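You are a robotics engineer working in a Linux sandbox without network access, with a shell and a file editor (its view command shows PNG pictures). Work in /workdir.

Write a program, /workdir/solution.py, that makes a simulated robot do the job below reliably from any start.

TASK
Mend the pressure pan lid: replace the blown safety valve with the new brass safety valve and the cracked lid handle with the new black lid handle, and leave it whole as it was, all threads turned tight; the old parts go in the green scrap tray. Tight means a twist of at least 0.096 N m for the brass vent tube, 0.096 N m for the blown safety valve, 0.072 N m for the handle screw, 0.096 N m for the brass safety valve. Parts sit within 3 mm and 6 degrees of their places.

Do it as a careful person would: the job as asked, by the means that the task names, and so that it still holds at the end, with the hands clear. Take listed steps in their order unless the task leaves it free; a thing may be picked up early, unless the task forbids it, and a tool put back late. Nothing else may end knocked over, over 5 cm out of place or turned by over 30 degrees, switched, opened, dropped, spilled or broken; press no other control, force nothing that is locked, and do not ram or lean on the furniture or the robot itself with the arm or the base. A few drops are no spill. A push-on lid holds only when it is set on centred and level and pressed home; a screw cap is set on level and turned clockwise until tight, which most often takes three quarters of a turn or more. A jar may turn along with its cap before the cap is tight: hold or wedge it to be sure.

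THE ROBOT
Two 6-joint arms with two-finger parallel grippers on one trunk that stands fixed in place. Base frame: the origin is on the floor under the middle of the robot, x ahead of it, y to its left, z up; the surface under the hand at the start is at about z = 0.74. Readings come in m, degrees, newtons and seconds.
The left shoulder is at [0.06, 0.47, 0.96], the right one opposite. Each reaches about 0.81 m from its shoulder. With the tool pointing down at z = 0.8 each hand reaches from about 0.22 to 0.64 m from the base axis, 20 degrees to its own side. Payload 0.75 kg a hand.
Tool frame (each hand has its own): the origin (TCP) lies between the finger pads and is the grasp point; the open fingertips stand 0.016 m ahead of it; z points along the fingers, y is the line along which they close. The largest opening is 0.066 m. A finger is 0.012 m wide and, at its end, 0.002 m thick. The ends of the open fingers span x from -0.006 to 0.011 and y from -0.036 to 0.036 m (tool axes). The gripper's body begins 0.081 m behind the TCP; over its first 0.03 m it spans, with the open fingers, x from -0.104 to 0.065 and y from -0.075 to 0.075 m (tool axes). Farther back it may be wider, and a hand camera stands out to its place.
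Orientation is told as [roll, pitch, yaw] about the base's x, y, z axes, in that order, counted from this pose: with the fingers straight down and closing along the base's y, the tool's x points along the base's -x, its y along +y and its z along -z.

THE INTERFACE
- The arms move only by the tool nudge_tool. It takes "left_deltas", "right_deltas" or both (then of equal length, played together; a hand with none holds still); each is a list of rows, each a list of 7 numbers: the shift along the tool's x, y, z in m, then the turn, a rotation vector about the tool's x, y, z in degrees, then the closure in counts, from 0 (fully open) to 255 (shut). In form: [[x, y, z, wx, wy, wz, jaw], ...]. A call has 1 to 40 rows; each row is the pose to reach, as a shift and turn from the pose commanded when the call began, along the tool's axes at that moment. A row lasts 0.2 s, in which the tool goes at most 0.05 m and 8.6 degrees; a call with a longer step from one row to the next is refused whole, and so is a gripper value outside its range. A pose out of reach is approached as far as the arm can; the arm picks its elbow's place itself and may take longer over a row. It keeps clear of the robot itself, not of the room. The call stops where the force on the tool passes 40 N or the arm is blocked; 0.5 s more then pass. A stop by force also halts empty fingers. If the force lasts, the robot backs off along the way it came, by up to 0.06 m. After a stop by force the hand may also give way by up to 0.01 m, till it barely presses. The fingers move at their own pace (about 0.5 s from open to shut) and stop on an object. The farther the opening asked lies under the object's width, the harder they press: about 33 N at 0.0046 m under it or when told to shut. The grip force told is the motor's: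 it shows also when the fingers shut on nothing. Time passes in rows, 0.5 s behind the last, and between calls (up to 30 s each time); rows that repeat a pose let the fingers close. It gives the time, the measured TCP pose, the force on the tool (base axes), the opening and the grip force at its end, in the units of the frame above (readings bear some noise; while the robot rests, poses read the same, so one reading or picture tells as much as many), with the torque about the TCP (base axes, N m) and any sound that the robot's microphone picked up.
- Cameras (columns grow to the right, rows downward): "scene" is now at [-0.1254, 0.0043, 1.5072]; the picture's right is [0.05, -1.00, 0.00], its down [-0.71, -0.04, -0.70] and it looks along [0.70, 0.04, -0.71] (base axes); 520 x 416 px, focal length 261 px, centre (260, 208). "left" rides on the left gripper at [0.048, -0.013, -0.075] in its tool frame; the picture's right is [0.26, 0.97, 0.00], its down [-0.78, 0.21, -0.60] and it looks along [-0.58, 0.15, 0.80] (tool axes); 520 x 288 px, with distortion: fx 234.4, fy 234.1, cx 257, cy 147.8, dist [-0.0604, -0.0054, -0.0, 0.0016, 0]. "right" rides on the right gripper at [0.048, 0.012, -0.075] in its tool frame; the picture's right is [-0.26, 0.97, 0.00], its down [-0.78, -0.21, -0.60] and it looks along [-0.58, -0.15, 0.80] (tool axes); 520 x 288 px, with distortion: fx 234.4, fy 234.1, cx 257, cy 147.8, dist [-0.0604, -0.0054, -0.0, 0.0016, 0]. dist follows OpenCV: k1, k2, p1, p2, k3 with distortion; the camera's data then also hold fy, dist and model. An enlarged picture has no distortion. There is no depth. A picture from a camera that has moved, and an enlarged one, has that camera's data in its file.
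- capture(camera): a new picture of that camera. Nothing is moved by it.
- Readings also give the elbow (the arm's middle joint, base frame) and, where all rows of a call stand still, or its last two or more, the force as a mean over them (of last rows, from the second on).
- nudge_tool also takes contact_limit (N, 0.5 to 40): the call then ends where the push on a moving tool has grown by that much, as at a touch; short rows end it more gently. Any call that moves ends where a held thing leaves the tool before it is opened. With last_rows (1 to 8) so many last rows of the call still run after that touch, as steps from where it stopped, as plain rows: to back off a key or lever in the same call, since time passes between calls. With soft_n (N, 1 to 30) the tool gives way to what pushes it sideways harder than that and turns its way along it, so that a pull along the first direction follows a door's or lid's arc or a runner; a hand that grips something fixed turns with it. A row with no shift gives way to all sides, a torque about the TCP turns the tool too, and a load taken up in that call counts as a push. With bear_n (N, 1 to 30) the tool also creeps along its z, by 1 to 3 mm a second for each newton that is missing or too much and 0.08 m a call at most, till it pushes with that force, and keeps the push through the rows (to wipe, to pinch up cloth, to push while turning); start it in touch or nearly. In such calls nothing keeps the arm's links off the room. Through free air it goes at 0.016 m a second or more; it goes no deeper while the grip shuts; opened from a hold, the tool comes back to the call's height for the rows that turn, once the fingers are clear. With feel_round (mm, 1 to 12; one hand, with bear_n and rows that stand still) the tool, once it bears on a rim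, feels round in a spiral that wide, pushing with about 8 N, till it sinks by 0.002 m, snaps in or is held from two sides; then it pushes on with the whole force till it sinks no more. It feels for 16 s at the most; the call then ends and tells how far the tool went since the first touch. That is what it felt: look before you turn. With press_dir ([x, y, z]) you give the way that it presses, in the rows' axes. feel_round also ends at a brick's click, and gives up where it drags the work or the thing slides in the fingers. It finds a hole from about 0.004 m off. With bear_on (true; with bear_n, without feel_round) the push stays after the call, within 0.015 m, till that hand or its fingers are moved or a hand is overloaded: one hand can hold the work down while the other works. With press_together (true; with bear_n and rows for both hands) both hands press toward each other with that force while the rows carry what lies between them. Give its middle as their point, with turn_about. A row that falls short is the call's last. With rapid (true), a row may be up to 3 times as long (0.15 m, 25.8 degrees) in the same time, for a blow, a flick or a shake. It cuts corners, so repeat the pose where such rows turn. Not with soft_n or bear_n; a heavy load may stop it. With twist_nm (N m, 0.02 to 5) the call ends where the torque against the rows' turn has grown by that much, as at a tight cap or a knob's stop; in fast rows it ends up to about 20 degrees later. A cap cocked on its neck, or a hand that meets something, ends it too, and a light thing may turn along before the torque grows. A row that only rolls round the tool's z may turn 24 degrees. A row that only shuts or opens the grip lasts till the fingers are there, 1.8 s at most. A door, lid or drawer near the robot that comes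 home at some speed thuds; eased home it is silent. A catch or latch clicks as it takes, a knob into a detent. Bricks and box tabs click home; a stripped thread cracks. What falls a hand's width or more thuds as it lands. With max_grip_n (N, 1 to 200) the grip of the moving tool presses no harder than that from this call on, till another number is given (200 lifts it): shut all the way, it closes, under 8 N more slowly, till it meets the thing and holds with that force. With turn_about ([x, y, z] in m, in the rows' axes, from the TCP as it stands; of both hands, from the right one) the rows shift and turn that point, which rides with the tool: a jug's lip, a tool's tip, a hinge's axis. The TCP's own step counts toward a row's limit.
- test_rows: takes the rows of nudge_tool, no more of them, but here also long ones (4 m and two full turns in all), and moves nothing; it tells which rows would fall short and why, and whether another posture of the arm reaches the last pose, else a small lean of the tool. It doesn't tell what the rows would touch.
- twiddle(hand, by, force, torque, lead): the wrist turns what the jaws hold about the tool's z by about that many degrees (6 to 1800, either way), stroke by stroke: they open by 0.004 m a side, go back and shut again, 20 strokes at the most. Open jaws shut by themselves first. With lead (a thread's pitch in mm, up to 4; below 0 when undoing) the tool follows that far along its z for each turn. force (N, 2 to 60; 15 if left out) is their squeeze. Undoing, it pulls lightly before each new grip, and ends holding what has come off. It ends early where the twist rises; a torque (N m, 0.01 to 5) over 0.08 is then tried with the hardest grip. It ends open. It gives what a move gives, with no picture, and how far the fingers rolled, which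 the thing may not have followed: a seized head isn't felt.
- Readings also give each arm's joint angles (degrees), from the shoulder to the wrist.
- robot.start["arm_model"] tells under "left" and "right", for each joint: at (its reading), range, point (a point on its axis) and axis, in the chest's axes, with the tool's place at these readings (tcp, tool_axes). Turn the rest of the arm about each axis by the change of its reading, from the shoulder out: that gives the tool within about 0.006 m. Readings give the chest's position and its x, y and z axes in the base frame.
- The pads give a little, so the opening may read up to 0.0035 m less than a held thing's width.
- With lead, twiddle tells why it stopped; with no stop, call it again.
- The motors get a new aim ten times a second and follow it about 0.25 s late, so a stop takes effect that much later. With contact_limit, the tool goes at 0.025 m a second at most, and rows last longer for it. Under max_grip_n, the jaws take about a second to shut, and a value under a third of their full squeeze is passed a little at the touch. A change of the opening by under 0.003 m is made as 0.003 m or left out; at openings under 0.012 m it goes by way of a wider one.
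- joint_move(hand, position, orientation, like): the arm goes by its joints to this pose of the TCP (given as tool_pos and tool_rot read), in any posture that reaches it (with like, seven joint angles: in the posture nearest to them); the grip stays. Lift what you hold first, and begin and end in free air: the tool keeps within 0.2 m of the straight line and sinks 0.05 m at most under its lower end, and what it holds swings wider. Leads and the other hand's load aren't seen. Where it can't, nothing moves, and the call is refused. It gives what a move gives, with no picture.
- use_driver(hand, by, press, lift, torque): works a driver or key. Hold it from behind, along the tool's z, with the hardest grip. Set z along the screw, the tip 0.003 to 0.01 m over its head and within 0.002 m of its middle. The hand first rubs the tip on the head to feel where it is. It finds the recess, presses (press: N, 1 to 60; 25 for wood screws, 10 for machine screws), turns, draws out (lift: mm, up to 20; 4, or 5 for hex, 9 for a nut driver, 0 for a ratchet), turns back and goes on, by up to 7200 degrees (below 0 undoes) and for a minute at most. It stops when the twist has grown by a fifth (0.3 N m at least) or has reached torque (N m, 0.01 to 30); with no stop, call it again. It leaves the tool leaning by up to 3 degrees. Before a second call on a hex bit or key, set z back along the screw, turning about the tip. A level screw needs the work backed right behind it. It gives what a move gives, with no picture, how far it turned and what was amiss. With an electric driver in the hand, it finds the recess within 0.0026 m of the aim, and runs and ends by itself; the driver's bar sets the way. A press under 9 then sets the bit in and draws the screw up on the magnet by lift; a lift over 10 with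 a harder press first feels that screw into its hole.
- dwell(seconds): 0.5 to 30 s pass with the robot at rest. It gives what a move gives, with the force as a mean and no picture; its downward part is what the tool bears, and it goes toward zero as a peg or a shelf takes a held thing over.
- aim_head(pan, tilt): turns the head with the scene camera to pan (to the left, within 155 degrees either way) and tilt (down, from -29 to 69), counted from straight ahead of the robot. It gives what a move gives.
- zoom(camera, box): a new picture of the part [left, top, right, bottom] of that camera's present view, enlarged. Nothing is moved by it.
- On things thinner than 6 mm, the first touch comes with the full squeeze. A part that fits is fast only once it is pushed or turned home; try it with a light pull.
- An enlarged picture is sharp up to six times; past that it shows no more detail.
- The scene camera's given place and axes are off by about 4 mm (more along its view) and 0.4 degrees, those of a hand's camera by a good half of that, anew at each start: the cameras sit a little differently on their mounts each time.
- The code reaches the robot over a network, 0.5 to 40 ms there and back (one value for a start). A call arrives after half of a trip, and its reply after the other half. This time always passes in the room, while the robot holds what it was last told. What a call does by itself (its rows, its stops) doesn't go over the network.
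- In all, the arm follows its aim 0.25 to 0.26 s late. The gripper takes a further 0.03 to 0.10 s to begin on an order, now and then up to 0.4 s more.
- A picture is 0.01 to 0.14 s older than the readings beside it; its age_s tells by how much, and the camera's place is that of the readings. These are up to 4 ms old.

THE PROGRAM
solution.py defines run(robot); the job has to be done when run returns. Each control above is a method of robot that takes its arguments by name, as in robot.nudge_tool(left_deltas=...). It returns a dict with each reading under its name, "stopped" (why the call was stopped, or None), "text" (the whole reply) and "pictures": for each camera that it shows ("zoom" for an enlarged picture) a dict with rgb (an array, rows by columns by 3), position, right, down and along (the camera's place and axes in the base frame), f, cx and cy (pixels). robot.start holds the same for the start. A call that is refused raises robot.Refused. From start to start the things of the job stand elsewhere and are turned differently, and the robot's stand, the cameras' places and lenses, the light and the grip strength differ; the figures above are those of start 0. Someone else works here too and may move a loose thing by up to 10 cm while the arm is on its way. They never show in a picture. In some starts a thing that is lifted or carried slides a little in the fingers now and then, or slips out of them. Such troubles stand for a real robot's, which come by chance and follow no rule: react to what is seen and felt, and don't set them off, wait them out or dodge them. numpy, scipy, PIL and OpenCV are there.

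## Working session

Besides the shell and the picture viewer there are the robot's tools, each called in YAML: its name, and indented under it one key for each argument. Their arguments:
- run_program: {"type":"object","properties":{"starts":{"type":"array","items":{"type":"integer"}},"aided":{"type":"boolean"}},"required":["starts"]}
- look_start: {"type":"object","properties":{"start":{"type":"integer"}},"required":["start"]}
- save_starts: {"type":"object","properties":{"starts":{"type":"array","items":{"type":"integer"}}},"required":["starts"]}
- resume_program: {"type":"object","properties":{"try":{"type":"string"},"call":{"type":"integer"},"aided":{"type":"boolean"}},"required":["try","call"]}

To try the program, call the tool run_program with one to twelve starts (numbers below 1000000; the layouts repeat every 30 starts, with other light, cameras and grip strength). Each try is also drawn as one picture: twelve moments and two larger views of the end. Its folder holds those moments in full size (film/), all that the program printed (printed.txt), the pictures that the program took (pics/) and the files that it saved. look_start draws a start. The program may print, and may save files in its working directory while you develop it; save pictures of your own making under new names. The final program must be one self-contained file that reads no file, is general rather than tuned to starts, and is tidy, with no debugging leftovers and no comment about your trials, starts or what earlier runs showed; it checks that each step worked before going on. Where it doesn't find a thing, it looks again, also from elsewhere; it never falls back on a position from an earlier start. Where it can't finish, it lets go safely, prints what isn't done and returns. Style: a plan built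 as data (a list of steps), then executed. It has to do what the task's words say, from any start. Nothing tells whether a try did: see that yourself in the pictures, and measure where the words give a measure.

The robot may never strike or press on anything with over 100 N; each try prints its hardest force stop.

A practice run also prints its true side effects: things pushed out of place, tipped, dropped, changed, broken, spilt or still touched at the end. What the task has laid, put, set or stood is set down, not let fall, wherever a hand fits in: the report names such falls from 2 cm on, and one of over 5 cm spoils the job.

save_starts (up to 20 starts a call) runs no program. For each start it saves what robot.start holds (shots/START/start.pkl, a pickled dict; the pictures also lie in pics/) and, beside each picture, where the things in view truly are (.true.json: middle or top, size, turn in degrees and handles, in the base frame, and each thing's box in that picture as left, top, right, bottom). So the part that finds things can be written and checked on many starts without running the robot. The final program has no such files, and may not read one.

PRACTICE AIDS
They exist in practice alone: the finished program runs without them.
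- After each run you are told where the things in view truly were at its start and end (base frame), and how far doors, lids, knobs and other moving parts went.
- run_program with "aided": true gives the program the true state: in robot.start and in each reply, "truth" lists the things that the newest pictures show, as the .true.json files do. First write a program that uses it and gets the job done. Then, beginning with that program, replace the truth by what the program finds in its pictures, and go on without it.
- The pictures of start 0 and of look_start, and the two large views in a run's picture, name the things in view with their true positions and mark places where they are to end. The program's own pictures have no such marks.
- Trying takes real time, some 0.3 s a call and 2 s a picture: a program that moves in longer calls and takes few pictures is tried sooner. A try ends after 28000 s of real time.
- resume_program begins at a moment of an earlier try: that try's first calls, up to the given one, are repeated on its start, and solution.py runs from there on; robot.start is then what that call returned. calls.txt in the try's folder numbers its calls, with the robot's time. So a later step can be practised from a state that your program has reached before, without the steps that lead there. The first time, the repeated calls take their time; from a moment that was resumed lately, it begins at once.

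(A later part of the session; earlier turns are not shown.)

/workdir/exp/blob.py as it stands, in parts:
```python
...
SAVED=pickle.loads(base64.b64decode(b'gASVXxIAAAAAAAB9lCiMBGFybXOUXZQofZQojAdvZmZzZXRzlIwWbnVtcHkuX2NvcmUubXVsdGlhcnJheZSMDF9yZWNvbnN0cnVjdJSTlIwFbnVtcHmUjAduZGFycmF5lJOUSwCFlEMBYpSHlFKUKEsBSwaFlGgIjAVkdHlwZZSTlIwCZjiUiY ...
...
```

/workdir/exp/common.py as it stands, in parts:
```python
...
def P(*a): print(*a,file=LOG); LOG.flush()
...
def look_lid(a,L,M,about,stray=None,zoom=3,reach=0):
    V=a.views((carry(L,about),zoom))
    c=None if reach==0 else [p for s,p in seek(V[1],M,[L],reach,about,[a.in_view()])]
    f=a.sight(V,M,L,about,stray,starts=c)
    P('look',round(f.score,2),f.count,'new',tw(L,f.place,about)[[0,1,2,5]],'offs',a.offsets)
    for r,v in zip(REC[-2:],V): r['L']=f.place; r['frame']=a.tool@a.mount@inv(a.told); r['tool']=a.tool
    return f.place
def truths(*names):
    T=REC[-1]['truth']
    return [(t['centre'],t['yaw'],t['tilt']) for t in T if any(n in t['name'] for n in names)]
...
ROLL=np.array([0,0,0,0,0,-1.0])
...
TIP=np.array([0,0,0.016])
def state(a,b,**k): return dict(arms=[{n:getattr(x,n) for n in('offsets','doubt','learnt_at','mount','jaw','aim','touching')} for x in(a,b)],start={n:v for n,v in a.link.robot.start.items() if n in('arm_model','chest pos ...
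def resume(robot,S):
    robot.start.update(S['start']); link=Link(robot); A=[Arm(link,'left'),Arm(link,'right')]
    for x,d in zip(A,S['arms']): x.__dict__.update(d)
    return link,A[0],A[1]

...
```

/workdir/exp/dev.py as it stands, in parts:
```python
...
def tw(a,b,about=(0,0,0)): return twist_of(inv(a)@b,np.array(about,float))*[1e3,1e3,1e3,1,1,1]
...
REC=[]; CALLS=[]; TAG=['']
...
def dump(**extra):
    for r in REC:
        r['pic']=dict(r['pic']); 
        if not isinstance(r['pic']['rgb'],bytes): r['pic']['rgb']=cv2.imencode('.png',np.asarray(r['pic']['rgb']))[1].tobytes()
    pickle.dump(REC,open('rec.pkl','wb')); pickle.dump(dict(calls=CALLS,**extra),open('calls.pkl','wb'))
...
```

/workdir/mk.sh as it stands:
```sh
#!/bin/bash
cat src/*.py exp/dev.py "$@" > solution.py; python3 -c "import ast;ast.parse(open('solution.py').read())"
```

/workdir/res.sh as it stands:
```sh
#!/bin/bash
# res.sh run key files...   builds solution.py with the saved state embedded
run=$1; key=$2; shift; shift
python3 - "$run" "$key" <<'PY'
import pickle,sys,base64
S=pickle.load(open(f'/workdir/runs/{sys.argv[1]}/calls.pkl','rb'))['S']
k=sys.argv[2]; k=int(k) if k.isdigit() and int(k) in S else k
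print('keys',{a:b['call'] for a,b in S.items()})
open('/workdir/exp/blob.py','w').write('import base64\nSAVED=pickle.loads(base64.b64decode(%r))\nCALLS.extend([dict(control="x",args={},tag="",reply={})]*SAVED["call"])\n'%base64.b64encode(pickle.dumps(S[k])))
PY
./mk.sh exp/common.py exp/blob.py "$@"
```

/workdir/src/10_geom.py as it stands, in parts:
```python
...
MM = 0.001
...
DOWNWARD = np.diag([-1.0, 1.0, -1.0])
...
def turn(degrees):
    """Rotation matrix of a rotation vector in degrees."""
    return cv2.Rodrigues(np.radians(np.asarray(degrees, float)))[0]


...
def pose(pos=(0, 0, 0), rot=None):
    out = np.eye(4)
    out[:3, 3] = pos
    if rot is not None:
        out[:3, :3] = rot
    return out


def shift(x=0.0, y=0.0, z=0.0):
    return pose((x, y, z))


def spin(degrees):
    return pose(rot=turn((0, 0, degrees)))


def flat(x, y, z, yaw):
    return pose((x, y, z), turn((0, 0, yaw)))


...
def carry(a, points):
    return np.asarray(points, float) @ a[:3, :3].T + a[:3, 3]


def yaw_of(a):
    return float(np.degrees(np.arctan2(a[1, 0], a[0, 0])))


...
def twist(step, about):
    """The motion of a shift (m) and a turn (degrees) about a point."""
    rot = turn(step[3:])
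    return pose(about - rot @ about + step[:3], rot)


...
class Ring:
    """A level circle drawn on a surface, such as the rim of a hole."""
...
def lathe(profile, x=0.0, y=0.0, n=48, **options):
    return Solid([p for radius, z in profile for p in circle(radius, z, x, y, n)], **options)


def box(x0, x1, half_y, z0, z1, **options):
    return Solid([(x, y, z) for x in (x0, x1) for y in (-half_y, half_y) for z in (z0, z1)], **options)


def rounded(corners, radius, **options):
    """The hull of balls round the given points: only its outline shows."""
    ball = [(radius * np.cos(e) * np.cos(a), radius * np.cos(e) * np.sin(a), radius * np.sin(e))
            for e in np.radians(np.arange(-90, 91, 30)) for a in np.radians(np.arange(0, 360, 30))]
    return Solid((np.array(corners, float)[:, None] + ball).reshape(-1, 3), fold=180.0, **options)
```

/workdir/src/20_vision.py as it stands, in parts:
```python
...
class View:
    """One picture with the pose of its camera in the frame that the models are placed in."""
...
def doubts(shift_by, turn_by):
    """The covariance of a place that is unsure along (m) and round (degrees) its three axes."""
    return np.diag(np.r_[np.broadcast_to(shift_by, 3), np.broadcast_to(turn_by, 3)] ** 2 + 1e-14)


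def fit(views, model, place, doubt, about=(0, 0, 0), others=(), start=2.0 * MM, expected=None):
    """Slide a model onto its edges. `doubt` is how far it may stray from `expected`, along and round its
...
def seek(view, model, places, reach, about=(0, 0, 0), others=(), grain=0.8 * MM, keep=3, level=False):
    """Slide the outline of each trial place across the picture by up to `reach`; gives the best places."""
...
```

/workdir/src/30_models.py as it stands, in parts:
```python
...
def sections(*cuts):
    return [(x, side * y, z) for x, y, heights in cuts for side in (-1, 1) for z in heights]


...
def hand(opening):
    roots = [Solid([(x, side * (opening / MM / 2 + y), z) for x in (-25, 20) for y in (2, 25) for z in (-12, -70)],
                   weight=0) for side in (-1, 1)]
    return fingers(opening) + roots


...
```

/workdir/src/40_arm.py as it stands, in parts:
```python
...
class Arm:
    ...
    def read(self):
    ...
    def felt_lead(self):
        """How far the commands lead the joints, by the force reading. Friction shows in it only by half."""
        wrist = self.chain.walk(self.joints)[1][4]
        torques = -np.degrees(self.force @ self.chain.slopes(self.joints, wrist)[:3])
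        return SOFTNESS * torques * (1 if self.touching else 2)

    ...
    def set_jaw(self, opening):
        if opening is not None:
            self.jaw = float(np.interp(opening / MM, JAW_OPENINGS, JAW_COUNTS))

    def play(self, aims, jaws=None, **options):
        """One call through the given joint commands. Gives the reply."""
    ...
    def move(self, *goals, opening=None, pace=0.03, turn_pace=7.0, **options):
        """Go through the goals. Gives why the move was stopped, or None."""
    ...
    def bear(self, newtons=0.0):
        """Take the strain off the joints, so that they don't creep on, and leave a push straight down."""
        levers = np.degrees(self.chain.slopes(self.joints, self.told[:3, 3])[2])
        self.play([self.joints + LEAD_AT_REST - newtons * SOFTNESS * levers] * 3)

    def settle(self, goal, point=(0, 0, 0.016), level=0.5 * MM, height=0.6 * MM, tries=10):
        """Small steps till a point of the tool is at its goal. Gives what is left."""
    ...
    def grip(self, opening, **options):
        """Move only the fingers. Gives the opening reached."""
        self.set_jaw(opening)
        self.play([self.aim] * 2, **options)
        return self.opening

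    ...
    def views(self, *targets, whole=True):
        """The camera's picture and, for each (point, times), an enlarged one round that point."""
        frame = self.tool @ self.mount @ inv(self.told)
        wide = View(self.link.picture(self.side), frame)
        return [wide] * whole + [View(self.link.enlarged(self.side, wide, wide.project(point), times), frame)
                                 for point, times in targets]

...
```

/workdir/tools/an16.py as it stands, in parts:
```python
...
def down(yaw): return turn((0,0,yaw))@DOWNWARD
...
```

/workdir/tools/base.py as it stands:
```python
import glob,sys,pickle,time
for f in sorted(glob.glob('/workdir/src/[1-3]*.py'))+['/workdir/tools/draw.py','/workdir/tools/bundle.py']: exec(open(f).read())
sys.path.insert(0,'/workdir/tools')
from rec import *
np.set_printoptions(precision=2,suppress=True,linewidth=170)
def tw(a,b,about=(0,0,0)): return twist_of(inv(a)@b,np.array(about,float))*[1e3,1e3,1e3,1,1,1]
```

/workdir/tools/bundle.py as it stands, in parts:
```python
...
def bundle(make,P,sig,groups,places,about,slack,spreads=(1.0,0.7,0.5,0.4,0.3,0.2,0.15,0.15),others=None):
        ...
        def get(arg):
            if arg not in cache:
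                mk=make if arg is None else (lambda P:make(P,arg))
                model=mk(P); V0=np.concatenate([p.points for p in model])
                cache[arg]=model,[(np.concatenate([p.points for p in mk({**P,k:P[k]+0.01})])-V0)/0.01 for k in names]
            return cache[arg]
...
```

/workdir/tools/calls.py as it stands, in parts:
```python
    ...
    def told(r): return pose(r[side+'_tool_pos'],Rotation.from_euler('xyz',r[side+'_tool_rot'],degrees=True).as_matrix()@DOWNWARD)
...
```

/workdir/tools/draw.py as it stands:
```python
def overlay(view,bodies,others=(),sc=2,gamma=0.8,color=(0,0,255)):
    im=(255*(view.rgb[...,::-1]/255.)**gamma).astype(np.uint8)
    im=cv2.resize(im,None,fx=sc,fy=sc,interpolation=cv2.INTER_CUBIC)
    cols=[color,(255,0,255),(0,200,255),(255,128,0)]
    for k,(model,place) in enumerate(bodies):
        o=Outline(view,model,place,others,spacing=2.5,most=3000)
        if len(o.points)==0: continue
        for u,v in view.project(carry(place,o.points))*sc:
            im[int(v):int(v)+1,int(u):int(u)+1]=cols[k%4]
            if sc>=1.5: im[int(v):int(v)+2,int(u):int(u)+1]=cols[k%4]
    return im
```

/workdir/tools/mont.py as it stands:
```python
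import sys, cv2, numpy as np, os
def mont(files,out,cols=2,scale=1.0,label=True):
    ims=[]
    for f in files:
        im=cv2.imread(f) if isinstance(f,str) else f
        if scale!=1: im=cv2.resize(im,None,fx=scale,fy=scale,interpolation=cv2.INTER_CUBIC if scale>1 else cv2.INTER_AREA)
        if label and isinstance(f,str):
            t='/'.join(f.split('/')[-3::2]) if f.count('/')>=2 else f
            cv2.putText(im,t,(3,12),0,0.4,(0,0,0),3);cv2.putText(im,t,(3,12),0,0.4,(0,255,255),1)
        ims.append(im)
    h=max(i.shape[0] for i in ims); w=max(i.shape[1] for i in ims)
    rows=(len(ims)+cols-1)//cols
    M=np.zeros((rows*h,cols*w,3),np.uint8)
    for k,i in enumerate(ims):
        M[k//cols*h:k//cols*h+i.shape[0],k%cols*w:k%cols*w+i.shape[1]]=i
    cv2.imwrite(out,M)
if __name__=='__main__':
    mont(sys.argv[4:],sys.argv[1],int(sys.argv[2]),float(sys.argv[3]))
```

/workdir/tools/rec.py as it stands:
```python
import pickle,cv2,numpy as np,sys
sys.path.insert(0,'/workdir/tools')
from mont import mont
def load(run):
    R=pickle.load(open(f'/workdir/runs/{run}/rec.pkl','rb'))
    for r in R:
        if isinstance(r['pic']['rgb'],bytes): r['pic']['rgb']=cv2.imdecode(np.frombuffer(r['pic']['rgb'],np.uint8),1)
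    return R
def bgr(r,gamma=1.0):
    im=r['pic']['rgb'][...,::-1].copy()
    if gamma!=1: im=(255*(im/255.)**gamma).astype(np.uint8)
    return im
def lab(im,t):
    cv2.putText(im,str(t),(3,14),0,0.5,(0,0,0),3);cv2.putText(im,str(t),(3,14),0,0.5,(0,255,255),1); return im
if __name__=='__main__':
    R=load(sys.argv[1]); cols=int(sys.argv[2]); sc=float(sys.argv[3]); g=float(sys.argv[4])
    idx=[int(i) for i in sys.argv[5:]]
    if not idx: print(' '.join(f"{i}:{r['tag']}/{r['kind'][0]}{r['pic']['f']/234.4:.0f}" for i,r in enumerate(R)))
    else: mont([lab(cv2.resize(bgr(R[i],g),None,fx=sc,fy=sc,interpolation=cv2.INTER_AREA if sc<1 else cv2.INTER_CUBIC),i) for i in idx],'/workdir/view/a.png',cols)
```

```bash
cd /workdir && python3 - <<'EOF'
s=open('src/30_models.py').read()
i=s.index('SCREW = ')
s=s[:i]+'''SCREW = [lathe([(4.5, 0), (4.5, 2.8), (3.64, 4)]), Ring(0, 0, 4, 2.75), lathe([(2, -18), (2.5, -17.3), (2.5, 0)], fold=60)]
VALVE = [lathe([(10.3, 0), (10.3, 11.8)], n=6), Ring(0, 0, 11.8, 4.6), lathe([(3.9, -6.8), (3.9, 0)])]
SCREW_SEATS = [shift(x * MM, 0, 52 * MM) for x in (86, 110)]
VALVE_SEAT = shift(46 * MM, 0, 36 * MM)
SCREW_HEADS = [lathe([(4.5, 52), (4.5, 54.8), (3.64, 56)], x) for x in (86, 110)] + [Ring(x, 0, 56, 2.75) for x in (86, 110)]
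GUARD = [box(77, 121, 13, 50, 52), box(121, 123, 16.8, 50, 72)]
GUARD_HOLES = [Ring(x, 0, 52, 3.33) for x in (86, 110)]
HANDLE = [box(74, 124, 15, 36, 50),
          rounded(sections((36, 9.24, (53.2, 54.4)), (71.1, 11.94, (53.2, 54.4))), 3),
          rounded(sections((127.5, 10.7, (36.1, 46)), (160.6, 8.07, (36.1, 46))), 4),
          rounded(sections((160.6, 8.07, (36.1, 46)), (242, 11.4, (36.1, 46)), (247.4, 9.25, (36.1, 46)),
                           (250.9, 5.7, (36.1, 46))), 4),
          rounded(sections((235.9, 7.55, (3, 36)), (245.2, 7.55, (3, 36))), 3)]
HANDLE_HOLES = [Ring(x, 0, 50, 3.16) for x in (86, 110)]
LID = [lathe([(99, 0), (99, 16.8)], n=96), lathe([(88, 20.3), (74.6, 28.6)], n=96),
       lathe([(11, 28.7), (9.5, 36)]), lathe([(11, 28.7), (9.5, 36)], 46), box(75.4, 122, 13.6, 21, 36),
       lathe([(14.8, 46.7), (14.8, 67), (7.9, 71.4)]), lathe([(7.9, 71.4), (7.9, 80)])]
BOSSES = [lathe([(4.85, 36), (4.85, 39.8), (4, 41.3)], x) for x in (86, 110)] + [Ring(x, 0, 41.3, 2.6) for x in (86, 110)]
'''
open('src/30_models.py','w').write(s)
EOF
cat >> exp/common.py <<'EOF'
def shots(a,tag,*targets,**extra):
    TAG[0]=tag; n=len(REC); V=a.views(*targets)
    for r in REC[n:]: r.update(extra)
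    P('shots',tag,n,len(REC)-1); return V
def strokes3(a,n,first,last,wide,hold=1,start=0,**k):
    a.set_jaw(wide); op=a.jaw; rolls=[]; jaws=[]
    def go(f,t,j):
        m=int(np.ceil(abs(t-f)/23.9))
        for i in range(1,m+1): rolls.append(f+(t-f)*i/m); jaws.append(j)
    go(0,first,op)
    for i in range(n):
        rolls.append(first); jaws.append(255); go(first,last,255); rolls+=[last]*(1+hold); jaws+=[255]*hold+[op]
        go(last,first if i<n-1 else 0,op)
    return a.play([a.aim+ROLL*x for x in rolls],jaws,**k)
EOF
cat > exp/e17.py <<'EOF'
def run(robot):
  S={}
  try:
    link,a,b=resume(robot,SAVED); L=SAVED['L']; about=np.array([0.06,0,0.04])
    a.aim=a.joints+a.felt_lead()
    HEX=[lathe([(10.3,36.3),(10.3,48)],46,n=6),Ring(46,0,48,4.5)]
    def at(x,z,lean=0,yaw=0,F=None): return (L if F is None else F)@shift(x*MM,0,z*MM)@spin(yaw)@pose(rot=turn((0,-lean,0))@down(0))@shift(0,0,-0.016)
    def peek(tag):
        V=a.views(); P(tag,len(CALLS),len(REC)-1,link.now['t'],tw(at(46,38.5),a.tool,TIP),a.force.round(1),link.now['left_torque'],a.opening,[(t['centre'],t['yaw'],t['tilt'],t['foot_top_z']) for t in REC[-1]['truth'] if 'blown' in t['name']],truths('pan lid')[0],'real',round(_time.time()-T0))
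    def tq(r): return round(float(np.array(r['left_torque'])@a.told[:3,2]),3)
    a.move(at(46,90),opening=0.028); L=look_lid(a,L,LID+BOSSES+HEX,about,(0.003,2))
    a.move(at(46,55)); L=look_lid(a,L,LID+BOSSES+HEX,about); a.settle(at(46,52),height=2*MM,level=0.7*MM)
    a.move(at(46,39),pace=0.004); a.settle(at(46,38.5),height=0.7*MM,level=0.8*MM); a.bear(0); a.grip(0); peek('shut')
    for i in range(10):
        r=a.play([a.aim-ROLL*(0.5 if i<6 else 6.75)]*3); P('loosen',i,tq(r),a.joints[5].round(2),a.aim[5].round(2),r['text'][-60:] if 'sound' in r['text'] or 'heard' in r['text'] else '')
    peek('30'); a.grip(0.028); a.play([a.aim+ROLL*15,a.aim+ROLL*30])
    for i in range(10):
        strokes3(a,4,30,-30,0.028,hold=0); peek('stroke')
        if i%2: S[i]=state(a,b,L=L,call=len(CALLS))
    a.play([a.aim+ROLL*15,a.aim+ROLL*30]); a.grip(0); peek('shut'); a.move(shift(0,0,0.03)@a.tool,pace=0.005); peek('up'); shots(a,'valve in hand',(carry(a.tool,(0,0,0.012)),2.5))
    a.move(at(90,100)); shots(a,'seat',(carry(L,(0.046,0,0.036)),4),L=L)
    a.move(at(90,90,0,50)); shots(a,'seat',(carry(L,(0.046,0,0.036)),4),L=L)
    S['out']=state(a,b,L=L,call=len(CALLS))
  finally: dump(S=S)
EOF
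./res.sh 019_start5 1 exp/e17.py
```

```text
keys {1: 263}
```

resume_program:
  try: "019_start5"
  call: 263
  aided: true

```text
start 5: the program ran to its end; ended at 638 s after 63 calls; force stops 0; side effects: blown valve is still touched; picture: runs/020_start5/film.png
truly, at the start (base frame, m): pressure pan lid middle [0.421, 0.212, 0.76], turned -87.0 degrees; black lid handle middle [0.46, 0.572, 0.773], turned -2.0 degrees; steel hand guard middle [0.425, 0.124, 0.801], turned -87.0 degrees; brass vent tube middle [0.42, 0.224, 0.787], turned -87.0 degrees; small whistle weight middle [0.42, 0.224, 0.802], turned -87.0 degrees; brass safety valve middle [0.311, 0.43, 0.753], turned -100.0 degrees; handle screw middle [0.424, 0.138, 0.785], turned -87.0 degrees; handle screw middle [0.425, 0.114, 0.785], turned -87.0 degrees; blown safety valve middle [0.422, 0.178, 0.779], turned -87.0 degrees; cracked lid handle middle [0.427, 0.08, 0.769], turned -87.0 degrees; scrap tray top [0.437, -0.151, 0.744], turned -87.0 degrees; green scrap tray middle [0.437, -0.151, 0.755], turned -87.0 degrees; cross screwdriver middle [0.456, 0.445, 0.759], turned -2.0 degrees; repair tray middle [0.458, 0.507, 0.76], turned -92.0 degrees
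truly, at the end (base frame, m): pressure pan lid middle [0.4, 0.141, 0.76], turned 69.0 degrees; black lid handle middle [0.46, 0.572, 0.773], turned -2.0 degrees; steel hand guard middle [0.336, 0.022, 0.751], turned -170.0 degrees; small whistle weight middle [0.396, 0.13, 0.802], turned 69.0 degrees; brass safety valve middle [0.311, 0.43, 0.753], turned -100.0 degrees; blown safety valve middle [0.424, 0.133, 0.831], turned -179.0 degrees; cracked lid handle middle [0.41, -0.152, 0.752], turned 0.0 degrees; scrap tray top [0.437, -0.151, 0.744], turned -87.0 degrees; green scrap tray middle [0.437, -0.151, 0.755], turned -87.0 degrees; cross screwdriver middle [0.456, 0.445, 0.759], turned -2.0 degrees; pan lid leaflet middle [0.782, 0.138, 0.873], turned -95.0 degrees; repair tray middle [0.458, 0.507, 0.76], turned -92.0 degrees
```

```bash
cd /workdir && cat runs/020_start5/log.txt | sed 's/  */ /g'
```

```text
look 0.55 827 new [ 0.26 -1.84 0.21 -0.73] offs [-0.61 0.22 -0.64 2.57 0.68 0.5 ]
look 0.57 910 new [-0.48 0.26 0.1 0.01] offs [-0.54 0.33 -0.77 2.45 0.82 0.63]
shut 280 4 514.8 [ 0.4 -0.51 1.43 -0.02 0.3 -0.05] [ 0.5 -0.4 -0.2] [-0.27, -0.32, -0.08] 0.0167 [([0.416, 0.179, 0.779], -84.0, 0, [0.769, 0.788])] ([0.412, 0.213, 0.761], -84.0, 0) real 33
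loosen 0 0.028 -45.19 -44.94 
loosen 1 0.084 -45.18 -44.81 
loosen 2 0.127 -44.65 -44.48 
loosen 3 0.041 -44.08 -44.03 
loosen 4 0.059 -43.38 -43.45 
loosen 5 0.09 -42.89 -42.92 
loosen 6 0.044 -36.45 -36.31 
loosen 7 0.136 -29.99 -29.77 
loosen 8 0.057 -22.38 -22.7 
loosen 9 0.067 -15.82 -15.89 
30 291 5 526.0 [ 0.76 -0.83 1.55 -0.27 0.28 -29.26] [ 2.6 -1.6 -0.1] [0.02, 0.21, -0.06] 0.0167 [([0.415, 0.179, 0.779], -56.0, 0, [0.769, 0.788])] ([0.398, 0.209, 0.76], -61.0, 0) real 54
stroke 295 6 537.6 [-0.88 -1.28 0.72 -0.11 0.1 -0.05] [-1.1 1.8 -1.5] [-0.14, -0.12, -0.01] 0.0279 [([0.415, 0.176, 0.779], 113.0, 0, [0.769, 0.788])] ([0.4, 0.145, 0.76], 63.0, 0) real 70
stroke 297 7 548.0 [-1.35 -1.64 0.31 -0.11 0.11 -0.15] [-0.7 1.3 -0.4] [-0.07, -0.09, 0.0] 0.0282 [([0.415, 0.176, 0.78], -32.0, 0, [0.77, 0.789])] ([0.4, 0.144, 0.76], 64.0, 0) real 83
stroke 299 8 557.9 [-1.54 -1.76 -0.19 -0.11 0.1 0.06] [ 1.3 -0.8 -0.3] [0.12, 0.09, -0.02] 0.0284 [([0.415, 0.174, 0.78], 139.0, 0, [0.771, 0.79])] ([0.4, 0.143, 0.76], 65.0, 0) real 94
stroke 301 9 568.2 [-1.52 -0.88 -0.28 -0.31 0. -0.05] [ 0.3 -0.3 -0.1] [-0.02, -0.01, 0.02] 0.0288 [([0.416, 0.175, 0.781], -26.0, 0, [0.771, 0.79])] ([0.402, 0.143, 0.76], 66.0, 0) real 105
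stroke 303 10 578.4 [-1.23 -0.98 -0.29 -0.21 0. -0.05] [-2.6 2.7 -0.4] [-0.11, -0.1, 0.01] 0.0288 [([0.415, 0.175, 0.781], 147.0, 0, [0.772, 0.791])] ([0.401, 0.143, 0.76], 67.0, 0) real 117
stroke 305 11 588.9 [-1.72 -1.06 -0.28 -0.41 -0.1 0.05] [ 1.6 -2.2 0.4] [0.09, 0.07, -0.06] 0.0282 [([0.415, 0.175, 0.782], -6.0, 0, [0.773, 0.792])] ([0.401, 0.143, 0.76], 67.0, 0) real 129
stroke 307 12 599.3 [-1.35 -1.67 -0.48 -0.32 -0. 0.25] [ 0.2 -1.6 0.2] [0.05, 0.01, -0.01] 0.0277 [([0.414, 0.174, 0.782], 174.0, 0, [0.773, 0.792])] ([0.401, 0.142, 0.76], 68.0, 0) real 140
stroke 309 13 609.8 [-0.63 -2.11 -0.4 -0.01 0.11 -0.14] [-4. 4.5 0.4] [-0.12, -0.11, -0.01] 0.0284 [([0.416, 0.173, 0.782], 45.0, 0, [0.773, 0.792])] ([0.403, 0.141, 0.76], 67.0, 0) real 152
stroke 311 14 619.6 [-1.49 -1.18 -0.38 -0.31 0. -0.05] [ 2.4 -2.5 0. ] [0.16, 0.11, -0.02] 0.0279 [([0.415, 0.173, 0.782], -134.0, 0, [0.773, 0.792])] ([0.402, 0.141, 0.76], 68.0, 0) real 163
stroke 313 15 629.9 [-1.27 -1.46 0.02 -0.31 0. 0.05] [-1.4 -0.2 1.2] [0.0, -0.06, -0.01] 0.0284 [([0.416, 0.172, 0.782], 101.0, 0, [0.773, 0.792])] ([0.403, 0.14, 0.76], 68.0, 0) real 174
shut 316 16 632.1 [-0.61 -0.61 -0.27 -0.28 0.18 30.24] [-2.5 1.6 -0.1] [-0.06, -0.12, -0.02] 0.0183 [([0.413, 0.173, 0.782], 101.0, 0, [0.773, 0.792])] ([0.401, 0.141, 0.76], 69.0, 0) real 177
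up 318 17 634.0 [ 0. -2.14 -28.94 0.15 0.2 30.59] [ 1. -0.7 -5. ] [-0.09, -0.17, -0.04] 0.0183 [([0.412, 0.174, 0.811], 101.0, 0, [0.801, 0.82])] ([0.4, 0.141, 0.76], 69.0, 0) real 179
shots valve in hand 18 19
shots seat 20 21
shots seat 22 23
```

```bash
cd /workdir && python3 tools/rec.py 020_start5 3 1 0.7 3 4 19 20 21 23; python3 -c "
import pickle
S=pickle.load(open('/workdir/runs/020_start5/calls.pkl','rb'))['S']; print({k:v['call'] for k,v in S.items()})"
```

```text
{1: 297, 3: 301, 5: 305, 7: 309, 9: 313, 'out': 326}
```

View /workdir/view/a.png

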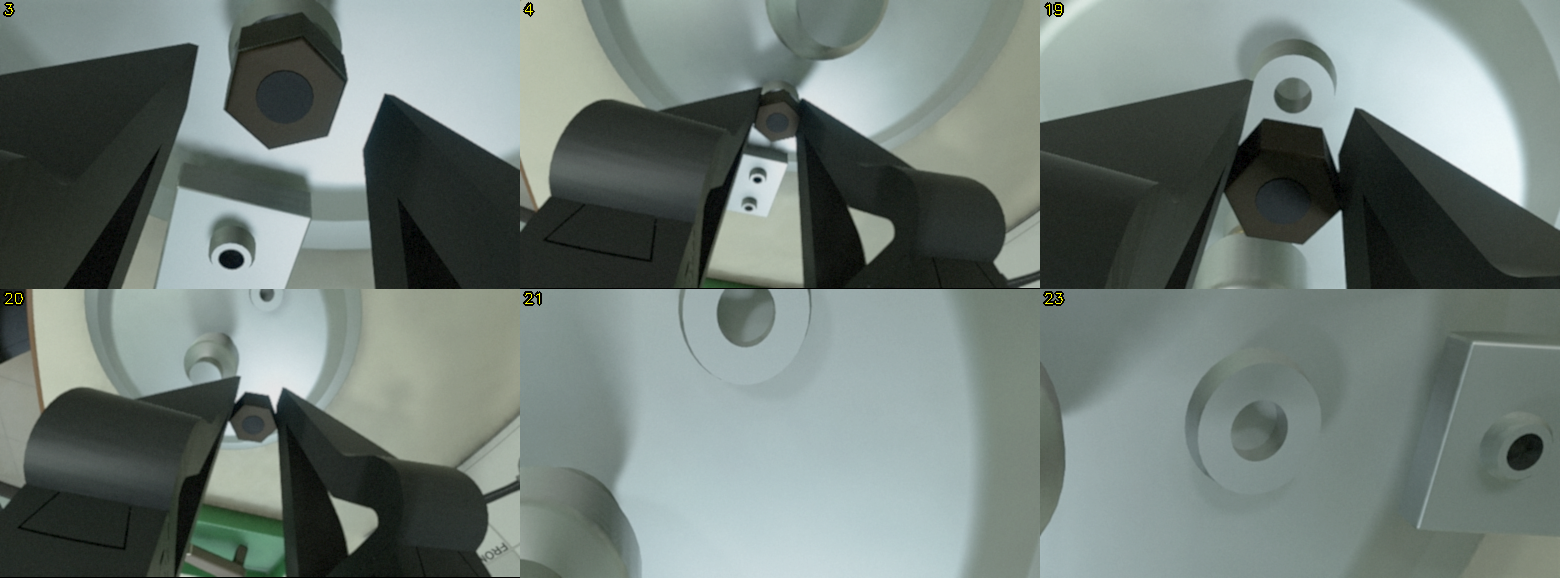

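```bash
cd /workdir && cat > tools/an17.py <<'EOF'
exec(open('/workdir/tools/base.py').read())
R=load('020_start5')
def V(r): return View(r['pic'],r.get('frame'))
def make(P): return LID[:2]+[lathe([(P['r0'],28.7),(P['r1'],P['z'])],46),Ring(46,0,P['z'],P['h'])]+LID[4:]+BOSSES
P=dict(r0=10.2,r1=10,z=36,h=4.4); m=make(P)
e=flat(0.396,0.130,0.74,69); about=(0.046,0,0.036); groups=[];places=[];oth=[]
for g in((18,19),(20,21),(22,23)):
    vs=[V(R[i]) for i in g]; T=R[g[0]]['tool']; o=[(hand(0.019),T,2*MM),(VALVE,T@pose((0,0,0.016),DOWNWARD),4*MM)]
    c=seek(vs[0],m,[e@twist(np.r_[0,0,0,0,0,a],np.array(about)) for a in(-3,0,3)],0.015,about,o)
    f=max((fit(vs,m,p,doubts(0.002,[.5,.5,2]),about,o) for s,p in c),key=lambda f:f.score); print(f.score,tw(e,f.place,about)); groups.append(vs);places.append(f.place);oth.append(o)
P,places=bundle(make,P,{},groups,places,about,[0.002]*3+[.5,.5,2],others=oth)
print(places[-1][:3,3],yaw_of(places[-1]))
mont([overlay(groups[k][j],[(make(P),places[k])],oth[k],sc=1) for k in range(3) for j in(0,1)],'/workdir/view/a.png',3)
EOF
python3 tools/an17.py
```

```text
0.5572368796784178 [-5.1  -0.72  0.26 -0.56 -0.13 -1.92]
0.3818229686609712 [-5.33  4.22 -1.24  0.06 -0.07  4.88]
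0.48602894679805164 [-4.7  -1.49 -0.51 -0.2   0.03 -2.05]
r0=10.58(0.05), r1=9.55(0.04), z=36.23(0.16), h=4.43(0.04)
[0.39 0.13 0.74] 66.94862674879037
```

View /workdir/view/a.png

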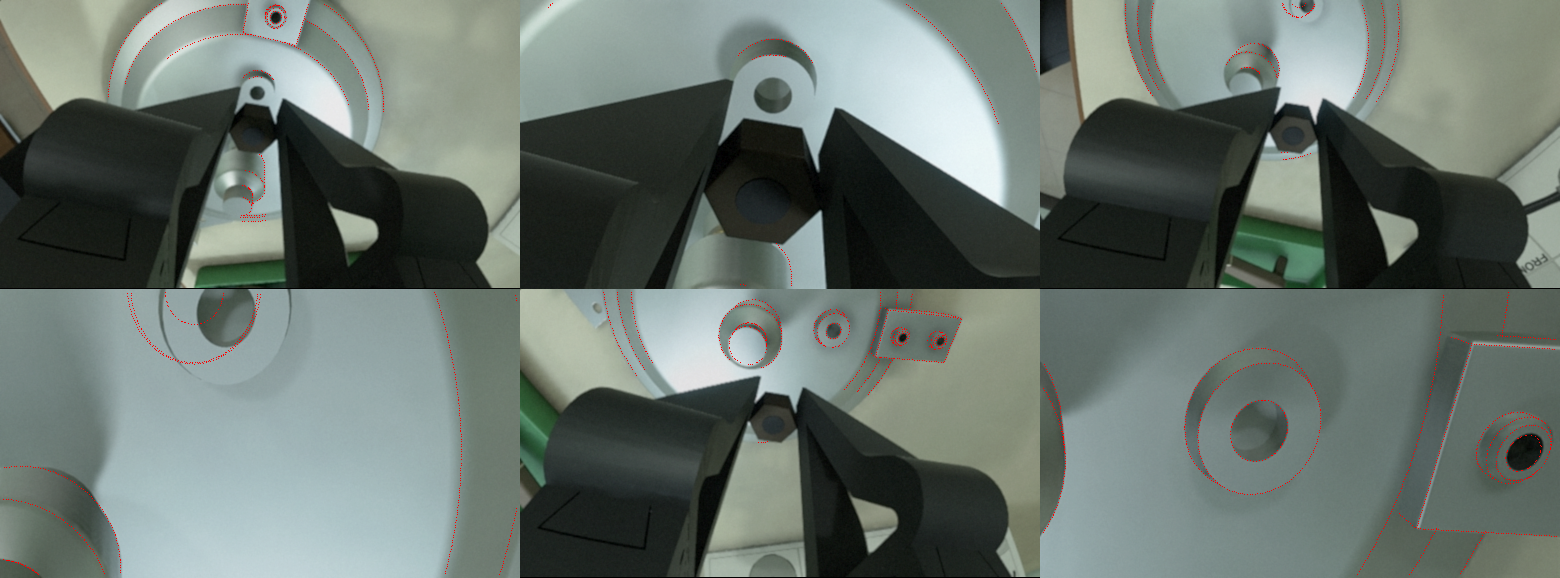

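```bash
cd /workdir; ls; wc -l src/* exp/* tools/*; cat mk.sh res.sh; cat src/10_geom.py
```

```text
exp
mk.sh
pics
res.sh
runs
shots
solution.py
src
start0
tools
view
   160 src/10_geom.py
   215 src/20_vision.py
    40 src/30_models.py
   284 src/40_arm.py
     3 exp/blob.py
    57 exp/common.py
    30 exp/dev.py
    14 exp/e1.py
    22 exp/e10.py
    22 exp/e11.py
    19 exp/e12.py
    22 exp/e13.py
    25 exp/e14.py
    44 exp/e15.py
    24 exp/e16.py
    24 exp/e17.py
    23 exp/e2.py
    26 exp/e3.py
    40 exp/e4.py
    35 exp/e5.py
    29 exp/e6.py
    31 exp/e7.py
    19 exp/e8.py
    21 exp/e9.py
    26 exp/kin.py
    53 exp/lib0.py
    10 tools/an1.py
    17 tools/an10.py
    12 tools/an11.py
     8 tools/an12.py
    22 tools/an13.py
    34 tools/an14.py
    41 tools/an15.py
    15 tools/an16.py
    13 tools/an17.py
    21 tools/an2.py
    15 tools/an3.py
    29 tools/an4.py
    12 tools/an5.py
    44 tools/an6.py
    29 tools/an7.py
    15 tools/an8.py
    26 tools/an9.py
     6 tools/base.py
    51 tools/bundle.py
    21 tools/calls.py
    11 tools/draw.py
    18 tools/mont.py
    19 tools/rec.py
  1797 total
#!/bin/bash
cat src/*.py exp/dev.py "$@" > solution.py; python3 -c "import ast;ast.parse(open('solution.py').read())"
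#!/bin/bash
# res.sh run key files...   builds solution.py with the saved state embedded
run=$1; key=$2; shift; shift
python3 - "$run" "$key" <<'PY'
import pickle,sys,base64
S=pickle.load(open(f'/workdir/runs/{sys.argv[1]}/calls.pkl','rb'))['S']
k=sys.argv[2]; k=int(k) if k.isdigit() and int(k) in S else k
print('keys',{a:b['call'] for a,b in S.items()})
open('/workdir/exp/blob.py','w').write('import base64\nSAVED=pickle.loads(base64.b64decode(%r))\nCALLS.extend([dict(control="x",args={},tag="",reply={})]*SAVED["call"])\n'%base64.b64encode(pickle.dumps(S[k])))
PY
./mk.sh exp/common.py exp/blob.py "$@"
import cv2
import numpy as np
from scipy.spatial import ConvexHull
from scipy.spatial.transform import Rotation

MM = 0.001
UP = np.array([0.0, 0.0, 1.0])
DOWNWARD = np.diag([-1.0, 1.0, -1.0])


# ---------------------------------------------------------------- poses (4 x 4 matrices)

def turn(degrees):
    """Rotation matrix of a rotation vector in degrees."""
    return cv2.Rodrigues(np.radians(np.asarray(degrees, float)))[0]


def turn_of(rot):
    """Rotation vector in degrees of a rotation matrix."""
    return Rotation.from_matrix(rot).as_rotvec(degrees=True)


def pose(pos=(0, 0, 0), rot=None):
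    out = np.eye(4)
    out[:3, 3] = pos
    if rot is not None:
        out[:3, :3] = rot
    return out


def shift(x=0.0, y=0.0, z=0.0):
    return pose((x, y, z))


def spin(degrees):
    return pose(rot=turn((0, 0, degrees)))


def flat(x, y, z, yaw):
    return pose((x, y, z), turn((0, 0, yaw)))


def inv(a):
    return pose(-a[:3, :3].T @ a[:3, 3], a[:3, :3].T)


def carry(a, points):
    return np.asarray(points, float) @ a[:3, :3].T + a[:3, 3]


def yaw_of(a):
    return float(np.degrees(np.arctan2(a[1, 0], a[0, 0])))


def wrap(degrees, period=360.0):
    return (degrees + period / 2) % period - period / 2


def unit(v):
    v = np.asarray(v, float)
    return v / np.maximum(np.linalg.norm(v, axis=-1, keepdims=True), 1e-12)


def angle_between(a, b):
    return float(np.degrees(np.arccos(np.clip(unit(a) @ unit(b), -1, 1))))


def align(a, b):
    """The least rotation that takes direction a to direction b."""
    axis = np.cross(unit(a), unit(b))
    if np.linalg.norm(axis) < 1e-9:
        axis = np.cross(unit(a), (0.6, 0.8, 0.01))
    return turn(unit(axis) * angle_between(a, b))


def twist(step, about):
    """The motion of a shift (m) and a turn (degrees) about a point."""
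    rot = turn(step[3:])
    return pose(about - rot @ about + step[:3], rot)


def twist_of(motion, about):
    return np.r_[carry(motion, about) - about, turn_of(motion[:3, :3])]


# ---------------------------------------------------------------- shapes (given in mm)

class Solid:
    """A convex body. Its outline counts as an edge, and so does every fold sharper than `fold`."""

    def __init__(self, points, fold=28.0, weight=1.0):
        self.points = np.asarray(points, float) * MM
        self.weight = weight
        hull = ConvexHull(self.points)
        face, corner = np.nonzero(hull.neighbors > np.arange(len(hull.neighbors))[:, None])
        other = hull.neighbors[face, corner]
        normals = hull.equations[:, :3]
        bend = np.degrees(np.arccos(np.clip((normals[face] * normals[other]).sum(1), -1, 1)))
        real = bend > 0.05
        face, corner, other = face[real], corner[real], other[real]
        self.starts = self.points[hull.simplices[face, (corner + 1) % 3]]
        self.ends = self.points[hull.simplices[face, (corner + 2) % 3]]
        self.sides = hull.equations[face], hull.equations[other]
        self.sharp = bend[real] > fold
        self.planes = hull.equations[np.unique(hull.equations.round(6), axis=0, return_index=True)[1]]
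        self.middle = (self.points.min(0) + self.points.max(0)) / 2
        self.radius = np.linalg.norm(self.points - self.middle, axis=1).max()

    def edges(self, eye):
        first, second = (side[:, :3] @ eye + side[:, 3] > 0 for side in self.sides)
        seen = (first != second) | (first & self.sharp)
        return self.starts[seen], self.ends[seen]

    def hides(self, eye, points, margin):
        rays = points - eye
        way = unit(rays)
        near = np.linalg.norm(np.cross(way, self.middle - eye), axis=1) < self.radius + abs(margin)
        out = np.zeros(len(points), bool)
        if near.any():
            slope = rays[near] @ self.planes[:, :3].T
            slope[np.abs(slope) < 1e-12] = 1e-12
            at = -(self.planes[:, :3] @ eye + self.planes[:, 3] - margin) / slope
            enter = np.where(slope < 0, at, 0.0).max(1)
            out[near] = enter < np.where(slope > 0, at, 1.0).min(1)
        return out

    def depth(self, points):
        """How far each point lies outside (at least), or inside where negative."""
        return (points @ self.planes[:, :3].T + self.planes[:, 3]).max(1)


class Ring:
    """A level circle drawn on a surface, such as the rim of a hole."""

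    def __init__(self, x, y, z, radius, weight=1.0):
        self.points = np.array(circle(radius, z, x, y, 64)) * MM
        self.weight = weight

    def edges(self, eye):
        keep = slice(None) if eye[2] > self.points[0, 2] else slice(0)
        return self.points[keep], np.roll(self.points, 1, 0)[keep]


def circle(radius, z, x=0.0, y=0.0, n=48):
    return [(x + radius * np.cos(a), y + radius * np.sin(a), z) for a in np.arange(n) * 2 * np.pi / n]


def lathe(profile, x=0.0, y=0.0, n=48, **options):
    return Solid([p for radius, z in profile for p in circle(radius, z, x, y, n)], **options)


def box(x0, x1, half_y, z0, z1, **options):
    return Solid([(x, y, z) for x in (x0, x1) for y in (-half_y, half_y) for z in (z0, z1)], **options)


def rounded(corners, radius, **options):
    """The hull of balls round the given points: only its outline shows."""
    ball = [(radius * np.cos(e) * np.cos(a), radius * np.cos(e) * np.sin(a), radius * np.sin(e))
            for e in np.radians(np.arange(-90, 91, 30)) for a in np.radians(np.arange(0, 360, 30))]
    return Solid((np.array(corners, float)[:, None] + ball).reshape(-1, 3), fold=180.0, **options)
```

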